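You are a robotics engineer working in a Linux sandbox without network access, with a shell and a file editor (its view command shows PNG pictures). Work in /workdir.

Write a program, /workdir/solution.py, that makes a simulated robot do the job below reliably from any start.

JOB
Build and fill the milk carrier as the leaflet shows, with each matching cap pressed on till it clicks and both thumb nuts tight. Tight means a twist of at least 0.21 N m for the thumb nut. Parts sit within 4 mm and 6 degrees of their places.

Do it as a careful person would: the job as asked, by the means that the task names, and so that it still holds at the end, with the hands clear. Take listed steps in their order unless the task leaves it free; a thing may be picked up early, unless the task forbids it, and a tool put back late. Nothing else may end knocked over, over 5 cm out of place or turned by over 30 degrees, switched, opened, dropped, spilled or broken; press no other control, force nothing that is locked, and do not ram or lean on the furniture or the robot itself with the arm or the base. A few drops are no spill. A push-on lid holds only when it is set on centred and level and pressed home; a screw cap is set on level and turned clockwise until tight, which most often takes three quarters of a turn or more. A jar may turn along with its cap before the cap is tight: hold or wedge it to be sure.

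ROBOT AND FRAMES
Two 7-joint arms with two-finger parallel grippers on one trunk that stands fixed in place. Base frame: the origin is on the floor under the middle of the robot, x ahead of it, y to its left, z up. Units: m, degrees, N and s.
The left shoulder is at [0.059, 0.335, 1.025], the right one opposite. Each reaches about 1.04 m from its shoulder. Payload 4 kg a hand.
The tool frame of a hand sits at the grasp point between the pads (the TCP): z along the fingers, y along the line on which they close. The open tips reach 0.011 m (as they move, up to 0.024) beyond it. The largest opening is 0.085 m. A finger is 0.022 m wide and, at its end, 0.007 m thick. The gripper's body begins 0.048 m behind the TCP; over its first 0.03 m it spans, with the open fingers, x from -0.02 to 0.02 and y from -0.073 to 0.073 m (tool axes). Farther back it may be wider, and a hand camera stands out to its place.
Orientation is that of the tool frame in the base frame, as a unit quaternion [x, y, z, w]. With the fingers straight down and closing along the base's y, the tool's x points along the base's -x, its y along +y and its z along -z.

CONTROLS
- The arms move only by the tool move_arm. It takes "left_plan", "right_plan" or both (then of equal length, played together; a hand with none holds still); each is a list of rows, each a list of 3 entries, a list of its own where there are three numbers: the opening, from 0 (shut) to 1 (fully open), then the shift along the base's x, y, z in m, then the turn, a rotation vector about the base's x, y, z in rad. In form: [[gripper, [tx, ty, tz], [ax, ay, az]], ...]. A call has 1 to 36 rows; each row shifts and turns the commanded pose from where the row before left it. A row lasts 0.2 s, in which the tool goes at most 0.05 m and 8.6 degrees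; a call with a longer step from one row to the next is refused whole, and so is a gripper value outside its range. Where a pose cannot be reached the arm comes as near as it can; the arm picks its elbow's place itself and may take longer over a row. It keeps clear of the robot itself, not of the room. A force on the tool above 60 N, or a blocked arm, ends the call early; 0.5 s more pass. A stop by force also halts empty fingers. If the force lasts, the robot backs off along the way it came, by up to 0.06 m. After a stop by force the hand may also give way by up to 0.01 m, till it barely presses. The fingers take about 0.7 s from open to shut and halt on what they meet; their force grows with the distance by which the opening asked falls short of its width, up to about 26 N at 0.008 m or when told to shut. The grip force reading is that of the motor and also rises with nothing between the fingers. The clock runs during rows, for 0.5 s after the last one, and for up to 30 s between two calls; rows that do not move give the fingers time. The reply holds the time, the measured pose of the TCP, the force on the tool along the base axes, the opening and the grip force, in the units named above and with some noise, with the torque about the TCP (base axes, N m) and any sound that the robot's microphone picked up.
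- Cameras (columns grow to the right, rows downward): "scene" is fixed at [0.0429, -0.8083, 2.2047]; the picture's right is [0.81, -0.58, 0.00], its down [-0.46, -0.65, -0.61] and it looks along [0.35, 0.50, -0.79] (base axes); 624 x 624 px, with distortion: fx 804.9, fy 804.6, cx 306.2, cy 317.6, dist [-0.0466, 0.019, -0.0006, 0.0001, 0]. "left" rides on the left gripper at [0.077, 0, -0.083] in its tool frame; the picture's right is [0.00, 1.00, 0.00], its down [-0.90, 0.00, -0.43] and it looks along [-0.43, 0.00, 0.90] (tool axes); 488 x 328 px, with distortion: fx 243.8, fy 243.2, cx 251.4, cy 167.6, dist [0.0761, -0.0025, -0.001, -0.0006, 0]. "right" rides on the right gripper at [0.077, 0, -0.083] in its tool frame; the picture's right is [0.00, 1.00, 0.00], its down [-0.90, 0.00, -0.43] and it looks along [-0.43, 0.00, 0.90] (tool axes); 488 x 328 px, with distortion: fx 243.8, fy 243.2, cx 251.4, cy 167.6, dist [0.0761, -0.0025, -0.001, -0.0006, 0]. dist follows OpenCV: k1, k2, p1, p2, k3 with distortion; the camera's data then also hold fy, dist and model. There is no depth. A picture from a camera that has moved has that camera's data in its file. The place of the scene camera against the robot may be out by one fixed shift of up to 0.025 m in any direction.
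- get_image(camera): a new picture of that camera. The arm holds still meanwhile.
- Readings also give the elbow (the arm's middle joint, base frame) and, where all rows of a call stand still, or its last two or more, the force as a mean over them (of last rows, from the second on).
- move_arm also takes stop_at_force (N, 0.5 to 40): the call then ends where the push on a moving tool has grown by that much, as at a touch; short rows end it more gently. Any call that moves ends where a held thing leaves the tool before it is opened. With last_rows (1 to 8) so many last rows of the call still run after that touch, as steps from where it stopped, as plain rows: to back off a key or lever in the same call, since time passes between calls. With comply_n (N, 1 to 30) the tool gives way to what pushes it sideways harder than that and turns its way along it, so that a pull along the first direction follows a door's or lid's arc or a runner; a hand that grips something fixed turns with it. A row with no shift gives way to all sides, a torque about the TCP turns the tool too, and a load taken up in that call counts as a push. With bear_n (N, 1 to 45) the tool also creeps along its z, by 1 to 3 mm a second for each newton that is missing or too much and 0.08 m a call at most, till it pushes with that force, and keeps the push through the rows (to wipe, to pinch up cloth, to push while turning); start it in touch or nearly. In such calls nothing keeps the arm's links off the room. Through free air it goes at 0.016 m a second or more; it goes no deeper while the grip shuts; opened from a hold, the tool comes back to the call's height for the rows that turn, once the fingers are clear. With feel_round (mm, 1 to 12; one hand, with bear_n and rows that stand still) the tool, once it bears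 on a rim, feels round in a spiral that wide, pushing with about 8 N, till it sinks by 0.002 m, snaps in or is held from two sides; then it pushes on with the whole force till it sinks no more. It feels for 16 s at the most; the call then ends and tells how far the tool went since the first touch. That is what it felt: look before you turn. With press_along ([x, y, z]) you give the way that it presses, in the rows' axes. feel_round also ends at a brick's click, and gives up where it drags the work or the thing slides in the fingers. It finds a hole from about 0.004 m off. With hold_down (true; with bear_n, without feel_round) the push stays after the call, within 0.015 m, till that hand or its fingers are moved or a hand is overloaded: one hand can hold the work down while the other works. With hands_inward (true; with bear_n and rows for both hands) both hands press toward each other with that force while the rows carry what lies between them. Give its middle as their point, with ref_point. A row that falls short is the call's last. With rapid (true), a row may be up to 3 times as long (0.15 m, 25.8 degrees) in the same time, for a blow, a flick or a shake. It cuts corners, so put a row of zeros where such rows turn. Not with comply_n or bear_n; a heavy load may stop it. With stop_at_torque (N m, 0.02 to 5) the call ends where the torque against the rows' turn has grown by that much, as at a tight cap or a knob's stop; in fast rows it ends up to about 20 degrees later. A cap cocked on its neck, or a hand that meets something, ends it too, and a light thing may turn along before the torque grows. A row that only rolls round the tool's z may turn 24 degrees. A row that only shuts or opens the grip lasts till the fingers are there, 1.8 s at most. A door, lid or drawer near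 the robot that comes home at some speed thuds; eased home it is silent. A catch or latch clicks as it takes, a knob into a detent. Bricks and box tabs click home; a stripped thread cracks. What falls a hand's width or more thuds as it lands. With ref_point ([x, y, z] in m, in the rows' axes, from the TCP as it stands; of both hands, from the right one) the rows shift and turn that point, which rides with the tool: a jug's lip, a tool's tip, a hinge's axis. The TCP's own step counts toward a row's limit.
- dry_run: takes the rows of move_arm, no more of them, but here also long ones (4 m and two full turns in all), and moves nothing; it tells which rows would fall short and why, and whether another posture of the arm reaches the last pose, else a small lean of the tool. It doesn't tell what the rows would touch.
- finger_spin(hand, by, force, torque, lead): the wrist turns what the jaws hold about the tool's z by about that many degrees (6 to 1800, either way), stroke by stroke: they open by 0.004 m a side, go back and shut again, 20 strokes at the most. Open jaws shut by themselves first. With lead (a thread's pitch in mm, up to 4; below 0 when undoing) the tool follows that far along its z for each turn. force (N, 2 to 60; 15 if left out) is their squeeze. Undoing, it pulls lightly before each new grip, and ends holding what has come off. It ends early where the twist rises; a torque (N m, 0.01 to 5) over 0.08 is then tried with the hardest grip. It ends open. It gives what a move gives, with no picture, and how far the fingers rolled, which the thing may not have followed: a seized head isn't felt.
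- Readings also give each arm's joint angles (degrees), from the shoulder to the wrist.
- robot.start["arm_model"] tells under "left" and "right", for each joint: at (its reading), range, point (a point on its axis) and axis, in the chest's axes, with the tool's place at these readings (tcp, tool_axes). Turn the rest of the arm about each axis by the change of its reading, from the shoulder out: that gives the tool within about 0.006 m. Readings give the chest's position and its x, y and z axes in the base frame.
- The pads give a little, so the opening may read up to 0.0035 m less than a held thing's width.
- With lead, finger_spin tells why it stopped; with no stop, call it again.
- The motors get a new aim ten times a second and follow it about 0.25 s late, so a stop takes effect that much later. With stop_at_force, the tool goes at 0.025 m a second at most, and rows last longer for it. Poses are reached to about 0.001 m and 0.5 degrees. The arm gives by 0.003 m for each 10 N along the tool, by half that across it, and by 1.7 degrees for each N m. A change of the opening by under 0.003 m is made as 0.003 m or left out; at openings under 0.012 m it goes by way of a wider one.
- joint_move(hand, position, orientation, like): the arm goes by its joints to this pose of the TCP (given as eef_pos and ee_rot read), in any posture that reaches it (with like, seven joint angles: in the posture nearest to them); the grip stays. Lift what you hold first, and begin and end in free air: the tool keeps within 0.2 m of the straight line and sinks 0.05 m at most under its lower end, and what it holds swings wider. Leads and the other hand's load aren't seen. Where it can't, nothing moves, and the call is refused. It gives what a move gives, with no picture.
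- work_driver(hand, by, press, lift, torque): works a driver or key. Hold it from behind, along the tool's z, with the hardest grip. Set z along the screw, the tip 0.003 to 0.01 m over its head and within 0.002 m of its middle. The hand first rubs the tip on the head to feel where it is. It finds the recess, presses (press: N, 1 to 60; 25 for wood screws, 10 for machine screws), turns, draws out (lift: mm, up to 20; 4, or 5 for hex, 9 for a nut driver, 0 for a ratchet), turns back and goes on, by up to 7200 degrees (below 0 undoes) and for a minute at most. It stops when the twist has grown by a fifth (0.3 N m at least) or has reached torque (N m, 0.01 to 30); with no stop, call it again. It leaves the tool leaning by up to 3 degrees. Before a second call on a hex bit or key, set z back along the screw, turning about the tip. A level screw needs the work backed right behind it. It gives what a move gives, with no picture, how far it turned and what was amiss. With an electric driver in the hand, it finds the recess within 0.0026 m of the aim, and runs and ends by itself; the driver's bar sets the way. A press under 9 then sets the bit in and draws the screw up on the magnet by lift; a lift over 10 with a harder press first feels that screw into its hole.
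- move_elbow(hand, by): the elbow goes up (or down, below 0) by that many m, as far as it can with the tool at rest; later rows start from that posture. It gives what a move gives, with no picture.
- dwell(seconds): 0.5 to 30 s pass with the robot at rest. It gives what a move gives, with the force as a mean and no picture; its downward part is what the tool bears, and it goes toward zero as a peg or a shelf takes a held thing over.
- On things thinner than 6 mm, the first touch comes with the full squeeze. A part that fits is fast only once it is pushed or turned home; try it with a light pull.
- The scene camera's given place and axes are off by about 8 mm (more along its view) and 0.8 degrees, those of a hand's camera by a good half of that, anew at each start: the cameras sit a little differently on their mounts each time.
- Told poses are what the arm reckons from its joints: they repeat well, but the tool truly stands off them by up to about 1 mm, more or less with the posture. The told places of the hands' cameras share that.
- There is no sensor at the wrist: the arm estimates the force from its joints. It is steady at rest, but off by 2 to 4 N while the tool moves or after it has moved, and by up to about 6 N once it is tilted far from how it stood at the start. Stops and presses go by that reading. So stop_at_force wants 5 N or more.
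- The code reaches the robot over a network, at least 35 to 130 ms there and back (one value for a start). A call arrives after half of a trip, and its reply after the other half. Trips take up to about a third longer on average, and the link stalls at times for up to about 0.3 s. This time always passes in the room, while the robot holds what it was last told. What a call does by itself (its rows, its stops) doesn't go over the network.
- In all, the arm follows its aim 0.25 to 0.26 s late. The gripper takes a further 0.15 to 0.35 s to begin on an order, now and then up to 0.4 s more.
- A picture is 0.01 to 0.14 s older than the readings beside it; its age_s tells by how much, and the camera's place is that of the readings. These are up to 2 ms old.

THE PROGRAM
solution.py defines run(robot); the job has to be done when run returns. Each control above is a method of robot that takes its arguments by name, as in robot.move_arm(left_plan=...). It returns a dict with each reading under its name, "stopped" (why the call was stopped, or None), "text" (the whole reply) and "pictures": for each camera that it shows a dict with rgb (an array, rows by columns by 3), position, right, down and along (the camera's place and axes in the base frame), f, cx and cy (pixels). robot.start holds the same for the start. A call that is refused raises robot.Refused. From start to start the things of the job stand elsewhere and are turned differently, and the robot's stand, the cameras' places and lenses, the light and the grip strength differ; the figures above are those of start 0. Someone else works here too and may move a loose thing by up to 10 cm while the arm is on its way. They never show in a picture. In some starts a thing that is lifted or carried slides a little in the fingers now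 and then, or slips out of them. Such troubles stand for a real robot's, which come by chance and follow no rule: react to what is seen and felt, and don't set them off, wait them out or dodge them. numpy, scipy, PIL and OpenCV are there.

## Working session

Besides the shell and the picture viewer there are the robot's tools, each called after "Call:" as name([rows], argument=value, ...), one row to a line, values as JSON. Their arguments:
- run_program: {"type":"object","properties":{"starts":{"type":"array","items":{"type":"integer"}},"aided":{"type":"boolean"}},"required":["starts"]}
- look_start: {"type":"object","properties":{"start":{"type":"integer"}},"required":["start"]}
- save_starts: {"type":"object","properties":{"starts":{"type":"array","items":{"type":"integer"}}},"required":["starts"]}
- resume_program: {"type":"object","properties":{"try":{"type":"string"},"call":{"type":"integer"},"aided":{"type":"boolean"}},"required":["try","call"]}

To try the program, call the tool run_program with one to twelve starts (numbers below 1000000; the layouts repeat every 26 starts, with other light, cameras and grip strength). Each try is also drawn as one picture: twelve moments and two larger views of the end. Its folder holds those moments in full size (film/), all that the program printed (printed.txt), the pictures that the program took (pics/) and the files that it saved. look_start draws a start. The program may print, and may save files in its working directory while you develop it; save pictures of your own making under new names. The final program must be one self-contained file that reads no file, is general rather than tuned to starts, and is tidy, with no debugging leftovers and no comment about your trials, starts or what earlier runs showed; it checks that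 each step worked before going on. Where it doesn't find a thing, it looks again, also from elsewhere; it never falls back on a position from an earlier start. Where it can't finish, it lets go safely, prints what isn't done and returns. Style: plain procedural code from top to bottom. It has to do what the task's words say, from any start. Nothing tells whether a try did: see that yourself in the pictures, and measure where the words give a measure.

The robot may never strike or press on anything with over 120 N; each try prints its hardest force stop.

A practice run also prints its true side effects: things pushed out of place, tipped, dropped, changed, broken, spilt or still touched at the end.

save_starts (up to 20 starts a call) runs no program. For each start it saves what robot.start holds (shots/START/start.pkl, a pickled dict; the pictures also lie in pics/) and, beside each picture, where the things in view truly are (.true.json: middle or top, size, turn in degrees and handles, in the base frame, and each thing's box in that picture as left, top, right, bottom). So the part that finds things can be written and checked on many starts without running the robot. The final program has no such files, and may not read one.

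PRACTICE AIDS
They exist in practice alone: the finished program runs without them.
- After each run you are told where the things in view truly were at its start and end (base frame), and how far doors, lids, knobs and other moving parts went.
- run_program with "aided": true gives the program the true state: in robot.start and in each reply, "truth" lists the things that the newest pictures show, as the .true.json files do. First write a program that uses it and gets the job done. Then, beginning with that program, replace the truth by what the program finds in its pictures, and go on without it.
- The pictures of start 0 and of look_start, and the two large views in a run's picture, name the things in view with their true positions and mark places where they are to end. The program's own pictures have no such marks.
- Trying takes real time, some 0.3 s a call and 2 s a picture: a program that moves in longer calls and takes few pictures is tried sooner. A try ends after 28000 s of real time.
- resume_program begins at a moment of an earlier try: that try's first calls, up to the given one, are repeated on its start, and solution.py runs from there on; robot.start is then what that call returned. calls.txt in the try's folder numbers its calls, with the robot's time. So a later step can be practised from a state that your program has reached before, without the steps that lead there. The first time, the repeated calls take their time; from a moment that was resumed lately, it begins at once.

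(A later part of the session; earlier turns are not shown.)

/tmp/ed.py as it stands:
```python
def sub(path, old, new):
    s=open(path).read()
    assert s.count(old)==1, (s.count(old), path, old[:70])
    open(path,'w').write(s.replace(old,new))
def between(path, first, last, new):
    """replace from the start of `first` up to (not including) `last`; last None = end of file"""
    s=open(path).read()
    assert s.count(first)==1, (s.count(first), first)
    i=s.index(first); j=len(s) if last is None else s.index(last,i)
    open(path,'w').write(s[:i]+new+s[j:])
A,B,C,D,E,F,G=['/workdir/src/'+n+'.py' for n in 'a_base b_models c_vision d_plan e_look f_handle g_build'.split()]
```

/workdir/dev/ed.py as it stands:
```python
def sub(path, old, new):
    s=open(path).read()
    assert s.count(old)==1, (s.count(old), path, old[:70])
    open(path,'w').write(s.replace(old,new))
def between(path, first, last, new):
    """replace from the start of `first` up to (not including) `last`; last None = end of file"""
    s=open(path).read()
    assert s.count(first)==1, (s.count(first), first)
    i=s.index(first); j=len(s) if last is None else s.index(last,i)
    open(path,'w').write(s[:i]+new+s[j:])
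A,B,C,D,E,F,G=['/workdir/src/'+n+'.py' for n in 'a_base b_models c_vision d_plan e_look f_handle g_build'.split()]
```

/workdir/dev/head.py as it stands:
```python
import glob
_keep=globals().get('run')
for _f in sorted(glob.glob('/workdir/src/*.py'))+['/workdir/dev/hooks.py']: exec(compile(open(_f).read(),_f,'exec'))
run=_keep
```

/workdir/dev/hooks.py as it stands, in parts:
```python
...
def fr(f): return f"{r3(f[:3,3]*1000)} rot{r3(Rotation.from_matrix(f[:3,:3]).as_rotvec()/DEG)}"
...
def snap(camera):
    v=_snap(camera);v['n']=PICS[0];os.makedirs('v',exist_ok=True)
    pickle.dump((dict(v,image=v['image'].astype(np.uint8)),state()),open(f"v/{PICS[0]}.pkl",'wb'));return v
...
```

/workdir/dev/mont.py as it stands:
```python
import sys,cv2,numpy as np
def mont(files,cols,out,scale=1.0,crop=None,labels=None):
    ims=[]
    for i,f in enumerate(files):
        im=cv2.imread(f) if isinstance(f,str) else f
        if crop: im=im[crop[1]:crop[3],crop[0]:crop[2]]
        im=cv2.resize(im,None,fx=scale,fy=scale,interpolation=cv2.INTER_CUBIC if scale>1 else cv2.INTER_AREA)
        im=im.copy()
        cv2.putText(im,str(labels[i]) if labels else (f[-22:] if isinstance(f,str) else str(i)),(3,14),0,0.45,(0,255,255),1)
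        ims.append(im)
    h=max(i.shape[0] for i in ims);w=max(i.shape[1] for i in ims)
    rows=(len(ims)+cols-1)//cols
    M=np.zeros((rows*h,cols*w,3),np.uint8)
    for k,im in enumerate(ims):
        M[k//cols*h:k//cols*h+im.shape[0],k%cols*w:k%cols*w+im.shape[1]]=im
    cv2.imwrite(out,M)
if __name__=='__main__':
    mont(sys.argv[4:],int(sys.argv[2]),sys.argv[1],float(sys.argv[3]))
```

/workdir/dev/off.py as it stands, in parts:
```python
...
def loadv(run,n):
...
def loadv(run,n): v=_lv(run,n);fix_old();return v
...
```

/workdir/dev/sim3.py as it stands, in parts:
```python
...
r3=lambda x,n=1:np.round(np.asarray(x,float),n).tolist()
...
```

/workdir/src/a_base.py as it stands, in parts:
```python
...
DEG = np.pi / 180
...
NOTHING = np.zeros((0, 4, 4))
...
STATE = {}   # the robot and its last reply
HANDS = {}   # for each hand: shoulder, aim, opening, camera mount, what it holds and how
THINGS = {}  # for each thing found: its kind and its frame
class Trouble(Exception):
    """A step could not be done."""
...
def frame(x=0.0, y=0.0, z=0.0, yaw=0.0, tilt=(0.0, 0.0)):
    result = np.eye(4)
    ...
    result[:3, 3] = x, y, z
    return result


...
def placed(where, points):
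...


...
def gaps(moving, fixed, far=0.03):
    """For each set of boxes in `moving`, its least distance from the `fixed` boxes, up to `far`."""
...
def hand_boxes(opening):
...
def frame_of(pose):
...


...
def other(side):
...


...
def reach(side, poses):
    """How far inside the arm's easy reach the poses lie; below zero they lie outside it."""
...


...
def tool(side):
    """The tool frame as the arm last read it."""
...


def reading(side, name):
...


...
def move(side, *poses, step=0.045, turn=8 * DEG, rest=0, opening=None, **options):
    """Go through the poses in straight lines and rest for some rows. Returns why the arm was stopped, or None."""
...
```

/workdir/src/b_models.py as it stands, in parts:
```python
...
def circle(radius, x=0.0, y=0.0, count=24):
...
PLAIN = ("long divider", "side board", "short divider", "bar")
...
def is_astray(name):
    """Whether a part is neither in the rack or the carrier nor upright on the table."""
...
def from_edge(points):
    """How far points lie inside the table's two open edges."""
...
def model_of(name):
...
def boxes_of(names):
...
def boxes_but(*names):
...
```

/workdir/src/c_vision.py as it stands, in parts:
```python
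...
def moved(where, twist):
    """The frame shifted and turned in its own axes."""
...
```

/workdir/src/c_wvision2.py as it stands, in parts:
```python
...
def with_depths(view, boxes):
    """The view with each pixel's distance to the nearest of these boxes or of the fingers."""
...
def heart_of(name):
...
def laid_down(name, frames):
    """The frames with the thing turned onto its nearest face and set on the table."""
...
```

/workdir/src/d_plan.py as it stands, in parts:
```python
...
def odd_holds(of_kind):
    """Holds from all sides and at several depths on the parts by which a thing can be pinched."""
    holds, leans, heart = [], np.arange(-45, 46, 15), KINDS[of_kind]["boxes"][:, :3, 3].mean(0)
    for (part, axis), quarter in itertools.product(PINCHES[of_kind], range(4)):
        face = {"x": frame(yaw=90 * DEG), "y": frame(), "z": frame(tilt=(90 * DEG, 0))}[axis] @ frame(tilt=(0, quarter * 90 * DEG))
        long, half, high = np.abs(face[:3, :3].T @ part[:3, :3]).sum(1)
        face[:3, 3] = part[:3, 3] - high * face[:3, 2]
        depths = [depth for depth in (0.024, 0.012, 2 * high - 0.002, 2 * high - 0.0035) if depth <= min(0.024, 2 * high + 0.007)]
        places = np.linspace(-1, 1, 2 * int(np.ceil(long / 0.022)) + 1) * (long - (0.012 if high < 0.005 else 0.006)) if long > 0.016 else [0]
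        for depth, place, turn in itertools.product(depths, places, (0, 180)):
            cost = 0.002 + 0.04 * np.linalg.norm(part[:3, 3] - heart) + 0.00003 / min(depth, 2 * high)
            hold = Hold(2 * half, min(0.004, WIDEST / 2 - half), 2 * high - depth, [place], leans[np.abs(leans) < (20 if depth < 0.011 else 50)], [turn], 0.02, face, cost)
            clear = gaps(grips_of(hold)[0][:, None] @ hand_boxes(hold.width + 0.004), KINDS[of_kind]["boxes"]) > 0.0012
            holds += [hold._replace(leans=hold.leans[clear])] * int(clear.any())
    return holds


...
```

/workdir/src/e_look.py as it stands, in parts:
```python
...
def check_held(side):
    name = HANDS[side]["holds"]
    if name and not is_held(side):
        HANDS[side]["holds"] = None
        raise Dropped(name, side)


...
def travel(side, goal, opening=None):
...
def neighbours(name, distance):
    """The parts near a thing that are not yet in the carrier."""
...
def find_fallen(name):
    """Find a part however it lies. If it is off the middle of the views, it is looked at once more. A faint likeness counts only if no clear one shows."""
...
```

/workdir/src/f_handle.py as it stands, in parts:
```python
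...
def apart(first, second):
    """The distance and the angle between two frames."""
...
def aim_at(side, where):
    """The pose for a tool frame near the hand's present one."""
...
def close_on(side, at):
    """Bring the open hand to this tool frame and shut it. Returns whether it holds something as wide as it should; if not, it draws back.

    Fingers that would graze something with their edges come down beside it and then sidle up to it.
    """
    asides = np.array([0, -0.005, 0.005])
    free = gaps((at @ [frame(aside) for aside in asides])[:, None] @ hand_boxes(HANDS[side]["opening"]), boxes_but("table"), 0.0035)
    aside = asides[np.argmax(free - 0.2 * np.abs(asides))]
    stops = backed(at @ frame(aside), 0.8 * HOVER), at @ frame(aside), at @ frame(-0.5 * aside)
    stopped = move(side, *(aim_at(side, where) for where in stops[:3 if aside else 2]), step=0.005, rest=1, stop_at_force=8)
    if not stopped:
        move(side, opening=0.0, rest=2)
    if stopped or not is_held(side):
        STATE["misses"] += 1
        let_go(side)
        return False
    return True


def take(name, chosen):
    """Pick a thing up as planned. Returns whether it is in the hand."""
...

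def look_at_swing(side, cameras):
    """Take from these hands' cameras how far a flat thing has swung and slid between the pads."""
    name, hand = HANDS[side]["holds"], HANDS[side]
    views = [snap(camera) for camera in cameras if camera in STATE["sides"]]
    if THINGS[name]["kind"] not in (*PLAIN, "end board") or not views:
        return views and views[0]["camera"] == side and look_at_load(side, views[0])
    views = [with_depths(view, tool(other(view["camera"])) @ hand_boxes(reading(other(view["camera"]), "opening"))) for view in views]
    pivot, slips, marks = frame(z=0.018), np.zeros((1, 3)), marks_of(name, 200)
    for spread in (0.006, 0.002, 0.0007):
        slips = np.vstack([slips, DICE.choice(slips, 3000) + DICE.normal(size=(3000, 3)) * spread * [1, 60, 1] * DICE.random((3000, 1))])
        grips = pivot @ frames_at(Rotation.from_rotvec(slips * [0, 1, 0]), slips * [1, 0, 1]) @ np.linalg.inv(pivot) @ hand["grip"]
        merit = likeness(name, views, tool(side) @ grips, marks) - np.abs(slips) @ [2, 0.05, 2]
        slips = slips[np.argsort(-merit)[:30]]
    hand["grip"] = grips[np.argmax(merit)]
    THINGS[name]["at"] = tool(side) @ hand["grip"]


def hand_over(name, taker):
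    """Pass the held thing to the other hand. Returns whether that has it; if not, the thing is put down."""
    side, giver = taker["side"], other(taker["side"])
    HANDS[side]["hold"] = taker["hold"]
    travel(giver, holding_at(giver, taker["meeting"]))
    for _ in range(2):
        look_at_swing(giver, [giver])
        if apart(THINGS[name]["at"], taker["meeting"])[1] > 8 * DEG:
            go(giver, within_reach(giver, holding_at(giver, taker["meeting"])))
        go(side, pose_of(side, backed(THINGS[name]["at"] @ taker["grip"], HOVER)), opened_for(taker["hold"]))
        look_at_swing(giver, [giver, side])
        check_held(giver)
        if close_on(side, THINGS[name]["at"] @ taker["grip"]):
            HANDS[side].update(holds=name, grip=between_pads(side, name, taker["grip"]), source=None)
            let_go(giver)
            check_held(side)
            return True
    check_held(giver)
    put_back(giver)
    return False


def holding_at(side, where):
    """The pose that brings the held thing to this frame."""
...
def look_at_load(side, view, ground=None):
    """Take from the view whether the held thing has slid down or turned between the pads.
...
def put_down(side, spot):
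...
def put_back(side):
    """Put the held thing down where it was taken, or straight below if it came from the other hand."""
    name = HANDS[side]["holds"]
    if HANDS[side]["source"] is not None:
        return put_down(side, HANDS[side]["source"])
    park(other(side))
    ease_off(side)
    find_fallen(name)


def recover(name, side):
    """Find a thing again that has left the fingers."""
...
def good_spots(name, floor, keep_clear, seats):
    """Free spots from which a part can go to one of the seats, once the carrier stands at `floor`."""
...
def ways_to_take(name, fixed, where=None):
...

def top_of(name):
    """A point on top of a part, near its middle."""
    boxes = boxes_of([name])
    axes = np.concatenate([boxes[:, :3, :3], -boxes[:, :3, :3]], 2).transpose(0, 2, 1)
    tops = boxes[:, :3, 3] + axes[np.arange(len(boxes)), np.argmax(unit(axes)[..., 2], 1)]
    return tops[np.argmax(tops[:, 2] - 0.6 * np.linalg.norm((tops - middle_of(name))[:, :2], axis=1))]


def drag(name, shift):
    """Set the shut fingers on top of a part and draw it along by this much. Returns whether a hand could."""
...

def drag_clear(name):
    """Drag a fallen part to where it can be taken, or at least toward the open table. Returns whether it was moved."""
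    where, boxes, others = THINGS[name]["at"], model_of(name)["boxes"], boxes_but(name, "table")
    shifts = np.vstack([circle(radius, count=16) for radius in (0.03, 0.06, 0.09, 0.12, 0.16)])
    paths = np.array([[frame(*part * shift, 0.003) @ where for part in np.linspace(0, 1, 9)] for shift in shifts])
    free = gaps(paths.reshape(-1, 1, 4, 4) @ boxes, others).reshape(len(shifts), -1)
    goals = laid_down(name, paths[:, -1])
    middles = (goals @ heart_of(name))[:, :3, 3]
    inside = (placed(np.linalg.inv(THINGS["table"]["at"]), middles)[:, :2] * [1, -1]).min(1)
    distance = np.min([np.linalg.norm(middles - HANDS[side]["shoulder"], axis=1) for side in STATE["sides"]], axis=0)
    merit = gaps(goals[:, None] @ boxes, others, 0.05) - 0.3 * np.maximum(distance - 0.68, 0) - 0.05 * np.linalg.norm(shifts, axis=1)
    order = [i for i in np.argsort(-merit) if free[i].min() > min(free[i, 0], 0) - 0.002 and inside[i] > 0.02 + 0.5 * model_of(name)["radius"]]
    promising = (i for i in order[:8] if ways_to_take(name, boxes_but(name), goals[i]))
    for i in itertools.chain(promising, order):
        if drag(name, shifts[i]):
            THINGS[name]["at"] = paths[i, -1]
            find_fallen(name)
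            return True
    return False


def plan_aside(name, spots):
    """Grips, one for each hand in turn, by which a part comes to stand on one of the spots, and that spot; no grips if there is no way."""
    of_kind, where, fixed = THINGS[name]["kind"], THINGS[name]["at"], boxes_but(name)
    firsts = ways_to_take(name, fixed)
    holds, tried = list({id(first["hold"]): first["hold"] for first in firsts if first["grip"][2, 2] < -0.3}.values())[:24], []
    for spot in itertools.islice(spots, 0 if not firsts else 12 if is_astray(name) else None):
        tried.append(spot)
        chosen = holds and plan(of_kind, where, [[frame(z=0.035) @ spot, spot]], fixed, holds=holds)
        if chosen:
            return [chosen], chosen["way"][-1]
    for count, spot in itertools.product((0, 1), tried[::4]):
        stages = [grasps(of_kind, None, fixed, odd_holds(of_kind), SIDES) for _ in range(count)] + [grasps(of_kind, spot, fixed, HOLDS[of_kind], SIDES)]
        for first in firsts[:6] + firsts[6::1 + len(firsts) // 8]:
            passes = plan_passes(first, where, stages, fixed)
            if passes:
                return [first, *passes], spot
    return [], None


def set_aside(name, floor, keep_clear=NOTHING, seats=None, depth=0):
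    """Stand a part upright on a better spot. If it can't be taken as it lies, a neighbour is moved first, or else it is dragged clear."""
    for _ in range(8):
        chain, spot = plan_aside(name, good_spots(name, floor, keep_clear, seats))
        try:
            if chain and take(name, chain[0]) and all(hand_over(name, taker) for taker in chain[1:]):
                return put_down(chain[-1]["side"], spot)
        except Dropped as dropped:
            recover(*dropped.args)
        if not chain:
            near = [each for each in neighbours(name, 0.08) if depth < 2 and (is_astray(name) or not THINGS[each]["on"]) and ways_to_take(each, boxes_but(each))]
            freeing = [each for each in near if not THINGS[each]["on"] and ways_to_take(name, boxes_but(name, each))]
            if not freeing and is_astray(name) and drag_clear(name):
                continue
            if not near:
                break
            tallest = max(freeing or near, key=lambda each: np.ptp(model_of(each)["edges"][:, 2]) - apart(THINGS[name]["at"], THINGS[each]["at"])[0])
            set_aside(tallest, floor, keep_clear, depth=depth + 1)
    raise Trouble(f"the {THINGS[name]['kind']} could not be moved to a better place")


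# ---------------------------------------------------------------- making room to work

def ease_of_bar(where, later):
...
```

View /tmp/m.png

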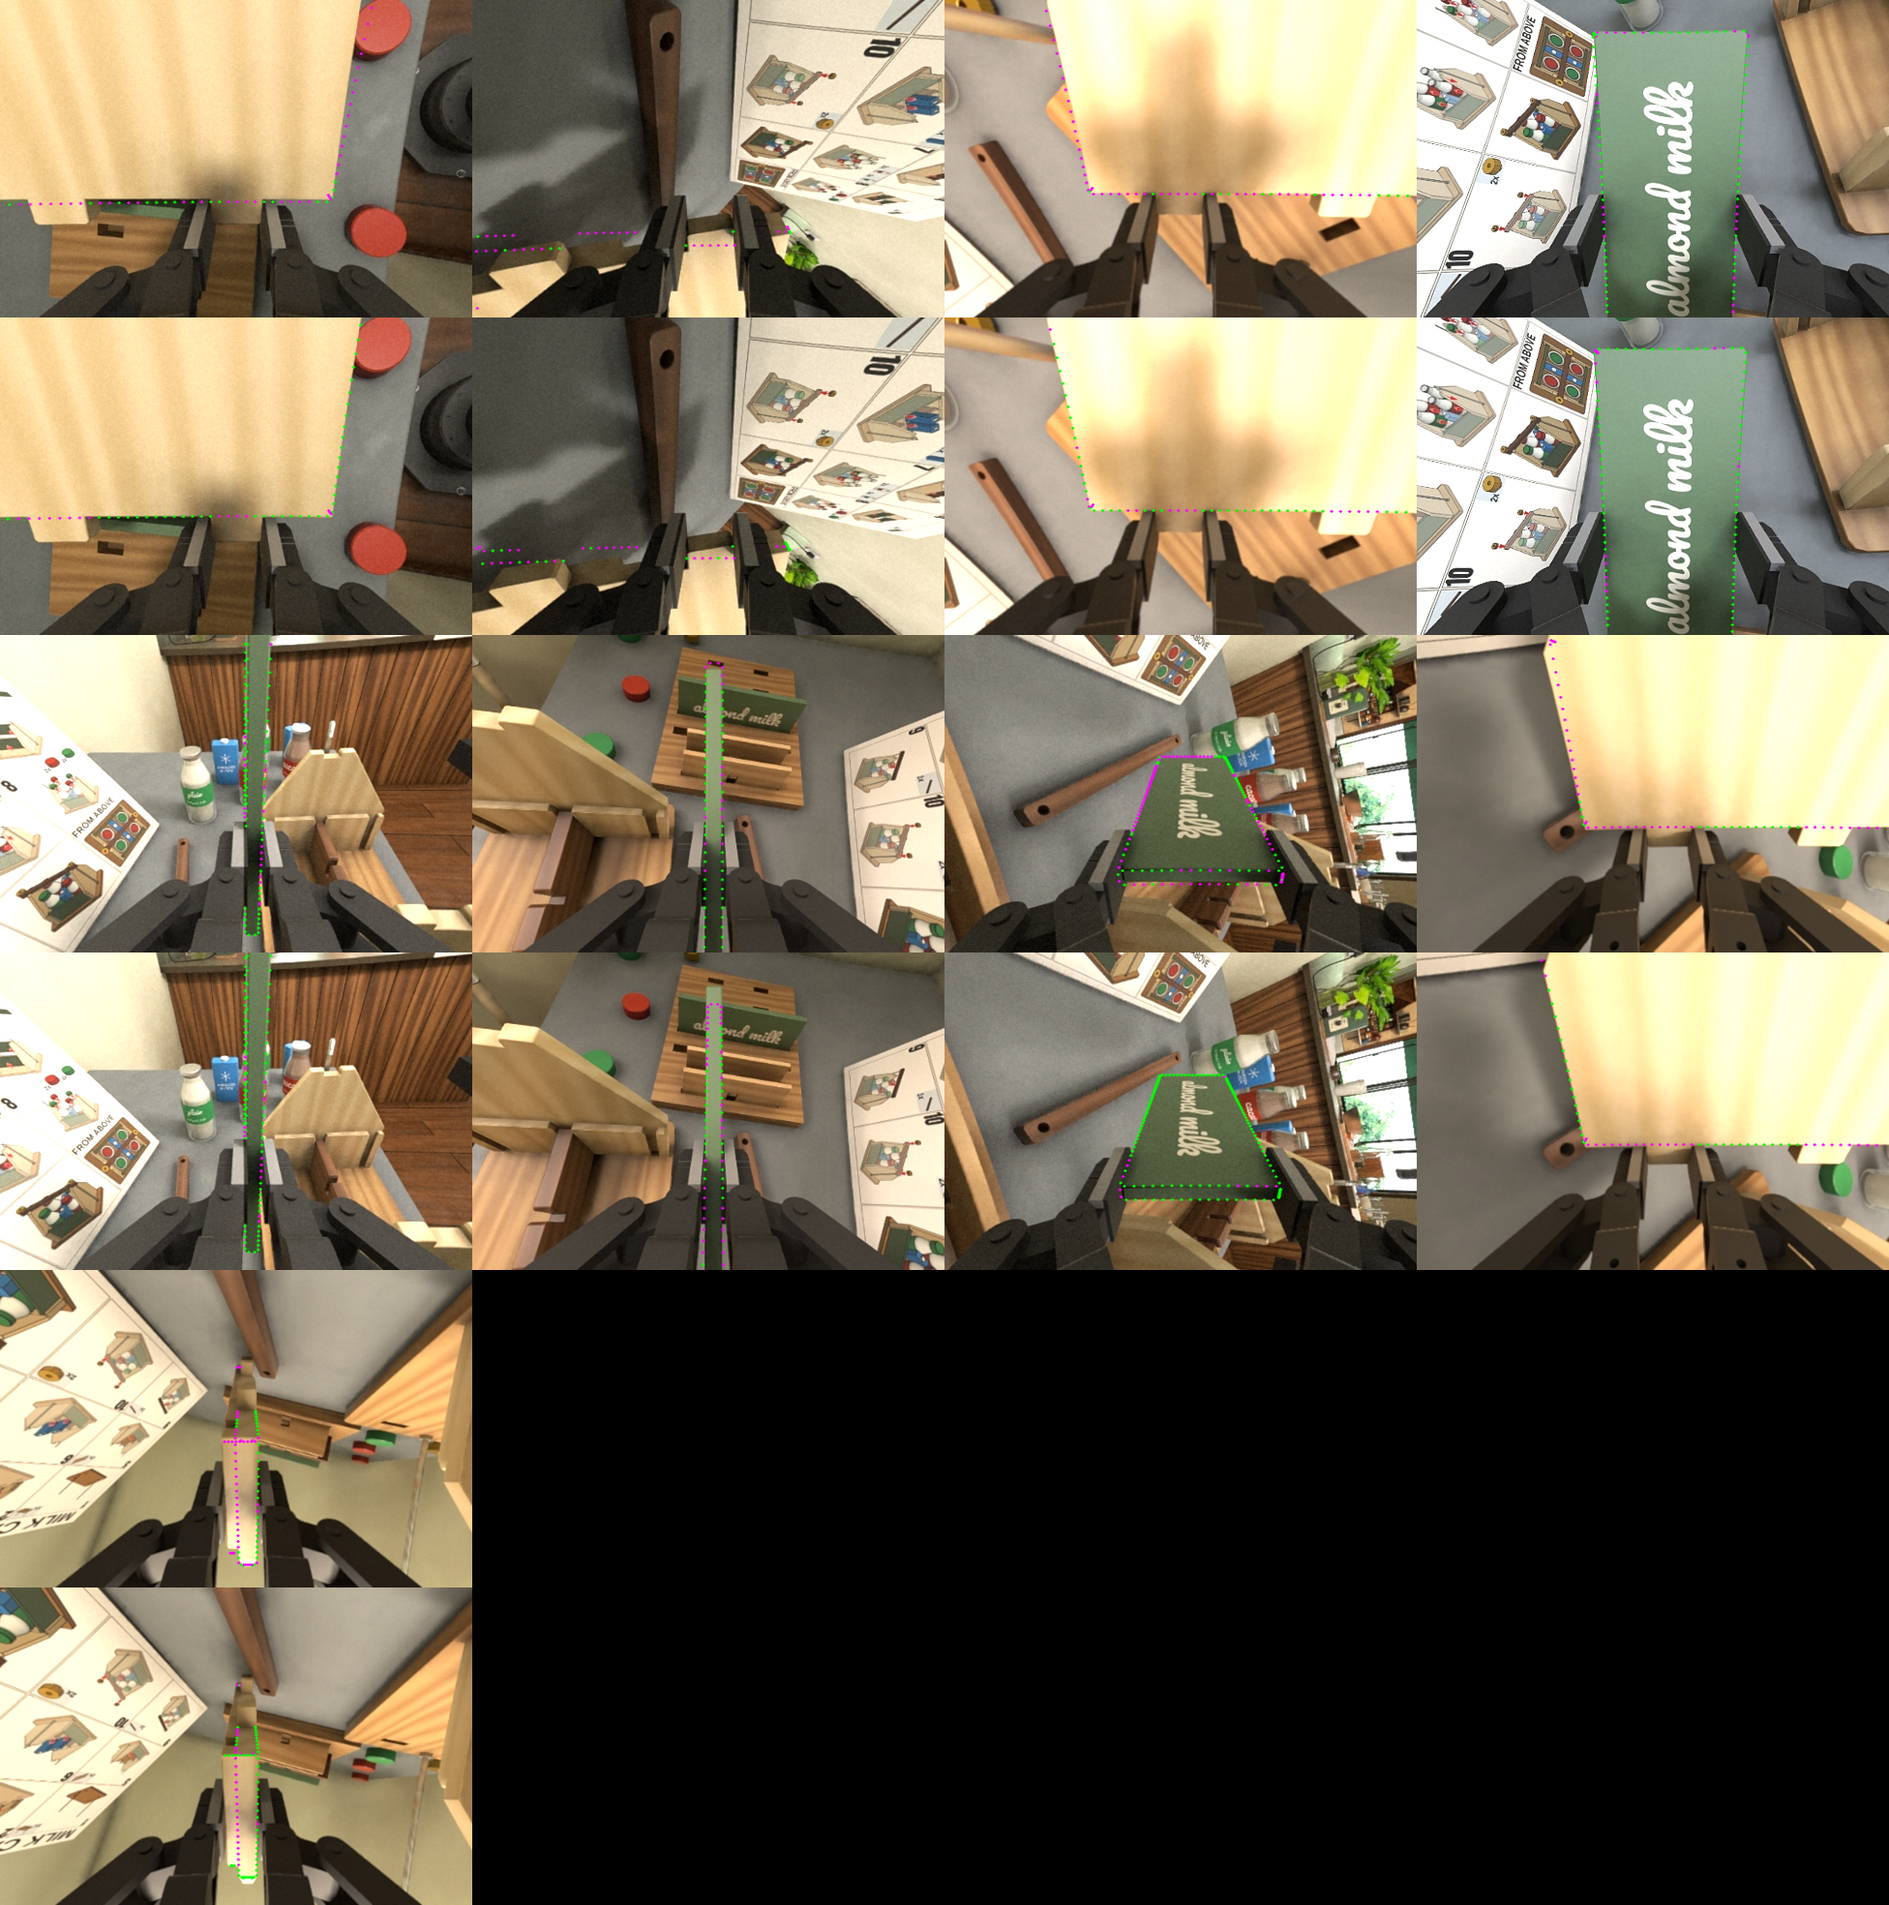

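```bash
cd /workdir; python3 - <<'E'
exec(open('/workdir/dev/ed.py').read())
between(F,'def look_at_swing(side, cameras):','    pivot, slips, marks =','''def look_at_swing(side, cameras):
    """Take from these hands' cameras how far a board that is pinched by its edges has swung and slid between the pads."""
    name, hand = HANDS[side]["holds"], HANDS[side]
    if THINGS[name]["kind"] not in (*PLAIN, "end board") or hand["hold"].width < 0.02 or side not in STATE["sides"]:
        return
    views = [with_depths(snap(camera), frame_of(HANDS[other(camera)]["aim"]) @ hand_boxes(reading(other(camera), "opening")))
             for camera in cameras if camera in STATE["sides"]]
''')
sub(F,'''    travel(giver, holding_at(giver, taker["meeting"]))
    for _ in range(2):
        look_at_swing(giver, [giver])
''','''    look_at_swing(giver, [giver])
    travel(giver, holding_at(giver, taker["meeting"]))
    for _ in range(2):
        look_at_load(giver, snap(giver))
        look_at_swing(giver, [giver])
''')
sub(F,'''    stopped = move(side, *(aim_at(side, where) for where in stops[:3 if aside else 2]), step=0.005, rest=1, stop_at_force=8)
''','''    stopped = move(side, *(aim_at(side, where) for where in stops[:3 if aside else 2]), step=0.005, rest=1, stop_at_force=8) and apart(tool(side), at)[0] > 0.003
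''')
sub(F,'''    name = HANDS[side]["holds"]
    if HANDS[side]["source"] is not None:
        return put_down(side, HANDS[side]["source"])
''','''    name, source = HANDS[side]["holds"], HANDS[side]["source"]
    if source is not None and reach(side, holding_at(side, source))[0] > -0.005:
        return put_down(side, source)
''')
sub(F,'"""Put the held thing down where it was taken, or straight below if it came from the other hand."""','"""Put the held thing down where it was taken, or straight below if the hand can\'t bring it there."""')
between(F,'def drag_clear(name):','def plan_aside(name, spots):','''def drag_clear(name, onward, surely):
    """Drag a fallen part to where it is easier to take or, unless that must be sure, on toward the open table. Returns whether it was moved.

    A part that stands in a slot is only tipped, so that it doesn't take the rack along.
    """
    where, boxes, others = THINGS[name]["at"], model_of(name)["boxes"], boxes_but(name, "table")
    slotted = gaps((where @ boxes)[None], boxes_of(["rack", "floor"]))[0] < -0.003
    shifts = np.vstack([circle(radius, count=16) for radius in (0.03, 0.06, 0.09, 0.12, 0.16)[:1 if slotted else None]])
    paths = np.array([[frame(*part * shift, 0.003) @ where for part in np.linspace(0, 1, 9)] for shift in shifts])
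    free = gaps(paths.reshape(-1, 1, 4, 4) @ boxes, others).reshape(len(shifts), -1)
    goals = laid_down(name, paths[:, -1])
    middles = (goals @ heart_of(name))[:, :3, 3]
    inside = np.minimum(from_edge(middles), -placed(np.linalg.inv(THINGS["table"]["at"]), middles)[:, 1])
    distance = np.min([np.linalg.norm(middles - HANDS[side]["shoulder"], axis=1) for side in STATE["sides"]], axis=0)
    merit = gaps(goals[:, None] @ boxes, others, 0.05) - 0.3 * np.maximum(distance - 0.68, 0) - 0.05 * np.linalg.norm(shifts, axis=1)
    order = [i for i in np.argsort(-merit) if free[i].min() > min(free[i, 0], 0) - 0.002 and inside[i] > 0.02 + 0.5 * model_of(name)["radius"]]
    least, eases = ease_of(name, boxes_but(name)) + 0.002, {i: ease_of(name, boxes_but(name), goals[i]) for i in order[:10]}
    promising = sorted((i for i in eases if eases[i] > least), key=lambda i: -eases[i] - 0.3 * merit[i])
    for i in promising + [i for i in order if not surely and shifts[i] @ onward[:2] >= 0]:
        if drag(name, shifts[i]):
            THINGS[name]["at"] = paths[i, -1]
            find_fallen(name)
            return True
    return False


''')
sub(F,'''def top_of(name):''','''def ease_of(name, fixed, where=None):
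    return max([-1.0] + [grasp["merit"] for grasp in ways_to_take(name, fixed, where)])


def top_of(name):''')
between(F,'def set_aside(name, floor,','    raise Trouble(f"the {THINGS[name][\'kind\']} could not be moved to a better place")','''def set_aside(name, floor, keep_clear=NOTHING, seats=None, depth=0):
    """Stand a part upright on a better spot. If it can't be taken as it lies, a neighbour is moved first, or else it is dragged clear."""
    start, cleared = THINGS[name]["at"], []
    for _ in range(10):
        chain, spot = plan_aside(name, good_spots(name, floor, keep_clear, seats))
        try:
            if chain and take(name, chain[0]) and all(hand_over(name, taker) for taker in chain[1:]):
                return put_down(chain[-1]["side"], spot)
        except Dropped as dropped:
            recover(*dropped.args)
        if not chain:
            near = [each for each in neighbours(name, 0.08) if depth < 2 and each not in cleared and (is_astray(name) or not THINGS[each]["on"])
                    and ways_to_take(each, boxes_but(each))]
            least = ease_of(name, boxes_but(name)) + 0.002
            freeing = [each for each in near if ease_of(name, boxes_but(name, each)) > least]
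            loose = [each for each in freeing if not THINGS[each]["on"]]
            if not loose and is_astray(name) and drag_clear(name, (THINGS[name]["at"] - start)[:3, 3], bool(freeing)):
                continue
            if not near:
                break
            cleared.append(max(loose or freeing or near, key=lambda each: np.ptp(model_of(each)["edges"][:, 2]) - apart(THINGS[name]["at"], THINGS[each]["at"])[0]))
            set_aside(cleared[-1], floor, keep_clear, depth=depth + 1)
''')
sub(D,'''            cost = 0.002 + 0.04 * np.linalg.norm(part[:3, 3] - heart) + 0.00003 / min(depth, 2 * high)
''','''            unseen = half > 0.01 and placed(np.linalg.inv(face @ frame(place, yaw=turn * DEG)), heart)[0] < -0.03
            cost = 0.04 * np.linalg.norm(part[:3, 3] - heart) + 0.00009 / min(depth, 2 * high + 0.002) + 0.004 * unseen
''')
E
cat > /tmp/t2.py <<'E'
exec(open('/workdir/dev/off.py').read())
def tryit(run,n,name):
    v=loadv(run,n);STATE['misses']=0
    t=time.time();w=ways_to_take(name,boxes_but(name))
    print(run,n,name,len(w),'%.1fs'%(time.time()-t))
    for g in w[:4]:
        print('   ',g['side'],round(g['merit']*1000,1),fr(g['grip']),'heart in tool',r3(placed(np.linalg.inv(g['grip']),[0,0,0.06])*1000,0))
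for a in (('040_start1',71,'end board 2'),('040_start2',55,'end board 1'),('040_start15',52,'end board 2'),('040_start21',59,'end board 2'),('040_start10',73,'end board 2'),('040_start13',118,'short divider 1')): tryit(*a)
E
OMP_NUM_THREADS=1 python3 /tmp/t2.py; cat dev/sim3.py | head -60
```

```text
040_start1 71 end board 2 26 1.4s
    left -0.8 [-40.0, -17.0, -26.8] rot[-35.2, 35.2, 84.9] heart in tool [-49.0, -40.0, 73.0]
    left -0.8 [-40.0, -17.0, -26.8] rot[-35.2, 35.2, 84.9] heart in tool [-49.0, -40.0, 73.0]
    left -0.9 [-40.0, -19.0, -19.2] rot[-58.1, -58.1, -75.7] heart in tool [72.0, 40.0, 39.0]
    left -1.0 [-40.0, -17.0, -28.3] rot[-35.2, 35.2, 84.9] heart in tool [-50.0, -40.0, 74.0]
040_start2 55 end board 1 32 1.5s
    left -0.6 [-40.0, -17.0, -13.0] rot[-69.3, -69.3, -69.3] heart in tool [73.0, 40.0, 17.0]
    left -0.6 [40.0, -17.0, -13.0] rot[-69.3, -69.3, -69.3] heart in tool [73.0, -40.0, 17.0]
    left -1.1 [-40.0, -19.0, -19.2] rot[-58.1, -58.1, -75.7] heart in tool [72.0, 40.0, 39.0]
    left -1.1 [40.0, -19.0, -19.2] rot[-58.1, -58.1, -75.7] heart in tool [72.0, -40.0, 39.0]
040_start15 52 end board 2 5 1.4s
    left -4.1 [40.0, -17.0, -26.8] rot[-35.2, 35.2, 84.9] heart in tool [-49.0, 40.0, 73.0]
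    left -4.1 [40.0, -17.0, -26.8] rot[-35.2, 35.2, 84.9] heart in tool [-49.0, 40.0, 73.0]
    left -4.1 [40.0, -17.0, -28.3] rot[-35.2, 35.2, 84.9] heart in tool [-50.0, 40.0, 74.0]
    left -7.0 [40.0, -17.0, -33.8] rot[-35.2, 35.2, 84.9] heart in tool [-54.0, 40.0, 78.0]
040_start21 59 end board 2 12 1.7s
    left -3.8 [40.0, -17.0, -13.0] rot[-69.3, 69.3, 69.3] heart in tool [-73.0, 40.0, 17.0]
    left -3.9 [-40.0, -17.0, -13.0] rot[-69.3, 69.3, 69.3] heart in tool [-73.0, -40.0, 17.0]
    left -5.4 [-40.0, -19.0, -19.2] rot[-58.1, 58.1, 75.7] heart in tool [-72.0, -40.0, 39.0]
    left -6.2 [-40.0, -17.0, -13.0] rot[-69.3, -69.3, -69.3] heart in tool [73.0, 40.0, 17.0]
040_start10 73 end board 2 12 1.8s
    left -1.8 [-40.0, -19.0, -19.2] rot[-58.1, -58.1, -75.7] heart in tool [72.0, 40.0, 39.0]
    left -2.2 [-40.0, -17.0, -13.0] rot[-69.3, -69.3, -69.3] heart in tool [73.0, 40.0, 17.0]
    left -4.3 [-40.0, -21.0, -13.0] rot[-69.3, -69.3, -69.3] heart in tool [73.0, 40.0, 21.0]
    left -4.9 [-40.0, -23.0, -19.2] rot[-58.1, -58.1, -75.7] heart in tool [71.0, 40.0, 43.0]
040_start13 118 short divider 1 0 2.0s
# odd poses in the kinematic sim: python3 dev/sim3.py first step count [kinds]
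import sys;A3=sys.argv[1:];sys.argv=['x','-'];exec(open('/workdir/dev/sim.py').read())
import copy
ORDER=['end board','long divider','side board','short divider','block','bottle','cap','bar','nut']
def fast_forward(kind,rng):
    g=working_place();set_frame('floor',g)
    for n in loose_things():
        if gaps(boxes_of([n])[None],finished(g))[0]<0.005: THINGS[n]['at']=free_spots(n,finished(g))[0]
    for step in steps():
        k,seat=step[:2];paint=step[2] if len(step)>2 else None;base=step[3] if len(step)>3 else 'floor'
        names=[n for n in named(k) if THINGS[n]['on']!='floor' and THINGS[n].get('paint')==paint]
        if k==kind and (rng.random()<0.5 or sum(THINGS[n]['on']!='floor' for n in named(k))==1): return names[0],step
        THINGS[names[0]].update(at=THINGS[base]['at']@seat,on='floor')
def drop(name,rng):
    k=THINGS[name]['kind'];a=THINGS[name]['at'][:2,3];b=THINGS['floor']['at'][:2,3];T=np.linalg.inv(THINGS['table']['at'])
    tilts={'cap':[(180,0)],'nut':[(180,0),(180,0),(38,0)],'block':[(90,0),(90,0),(0,90)],'bottle':[(90,0)],'bar':[(90,0)]}.get(k,[(90,0),(-90,0)])
    tilt=np.array(tilts[rng.integers(len(tilts))])*DEG;yaw0=yaw_of(THINGS[name]['at'])
    for j in range(3000):
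        p=a+(b-a)*rng.random()+rng.normal(size=2)*(0.03+j*0.00003);yaw=yaw0+rng.normal()*0.5 if k not in LOOSE or k=='bar' else rng.uniform(0,6.28)
        F=frame(*p,0,yaw,tilt)@np.linalg.inv(heart_of(name))
        for h,sup in ((TABLE,None),(TABLE+0.016,'floor'),(TABLE+0.018,'rack')):
            F[2,3]+=h-lowest_of(F@model_of(name)['boxes'])
            if sup and clear_of(np.array([[*p,h-0.005]]),boxes_of([sup])[:1])[0]>-0.004: continue
            if gaps((frame(z=0.001)@F@model_of(name)['boxes'])[None],boxes_but(name))[0]>0.0005 and placed(T,[*p,0])[0]>0.04:
                THINGS[name].update(at=F,on=None,doubts=1);return f"{r3(tilt/DEG,0)} {sup}"
r3=lambda x,n=1:np.round(np.asarray(x,float),n).tolist()
wrap('hand_over',lambda n,t:NOTES.append(f"HO{t['side'][0]}z{(t['meeting'][2,3]-TABLE)*100:.0f}"))
for j in ([int(a) for a in A3[0].split(',') if a] if ',' in A3[0] else range(int(A3[0]),int(A3[2]),int(A3[1]))):
    rng=np.random.default_rng(j);kind=ORDER[j%9];i=(j*7+j//9)%26;start(i);name,step=fast_forward(kind,rng);how=drop(name,rng);NOTES.clear();t=time.process_time();res='ok'
    try: seat_part(*step)
    except Trouble as e:
        res=f'TROUBLE {e} {[f.name for f in traceback.extract_tb(sys.exc_info()[2])][-3:]}';pickle.dump((THINGS,name),open(f'/tmp/simfail{j}.pkl','wb'))
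    print(j,'L',i,name,how,res,f"{time.process_time()-t:.0f}s",'calls',COUNT.get('calls'),'jm',COUNT.get('jm',0),*[f'{k} {v}' for k,v in WORST.items()],'|',' '.join(dict.fromkeys(NOTES)),flush=True)
```

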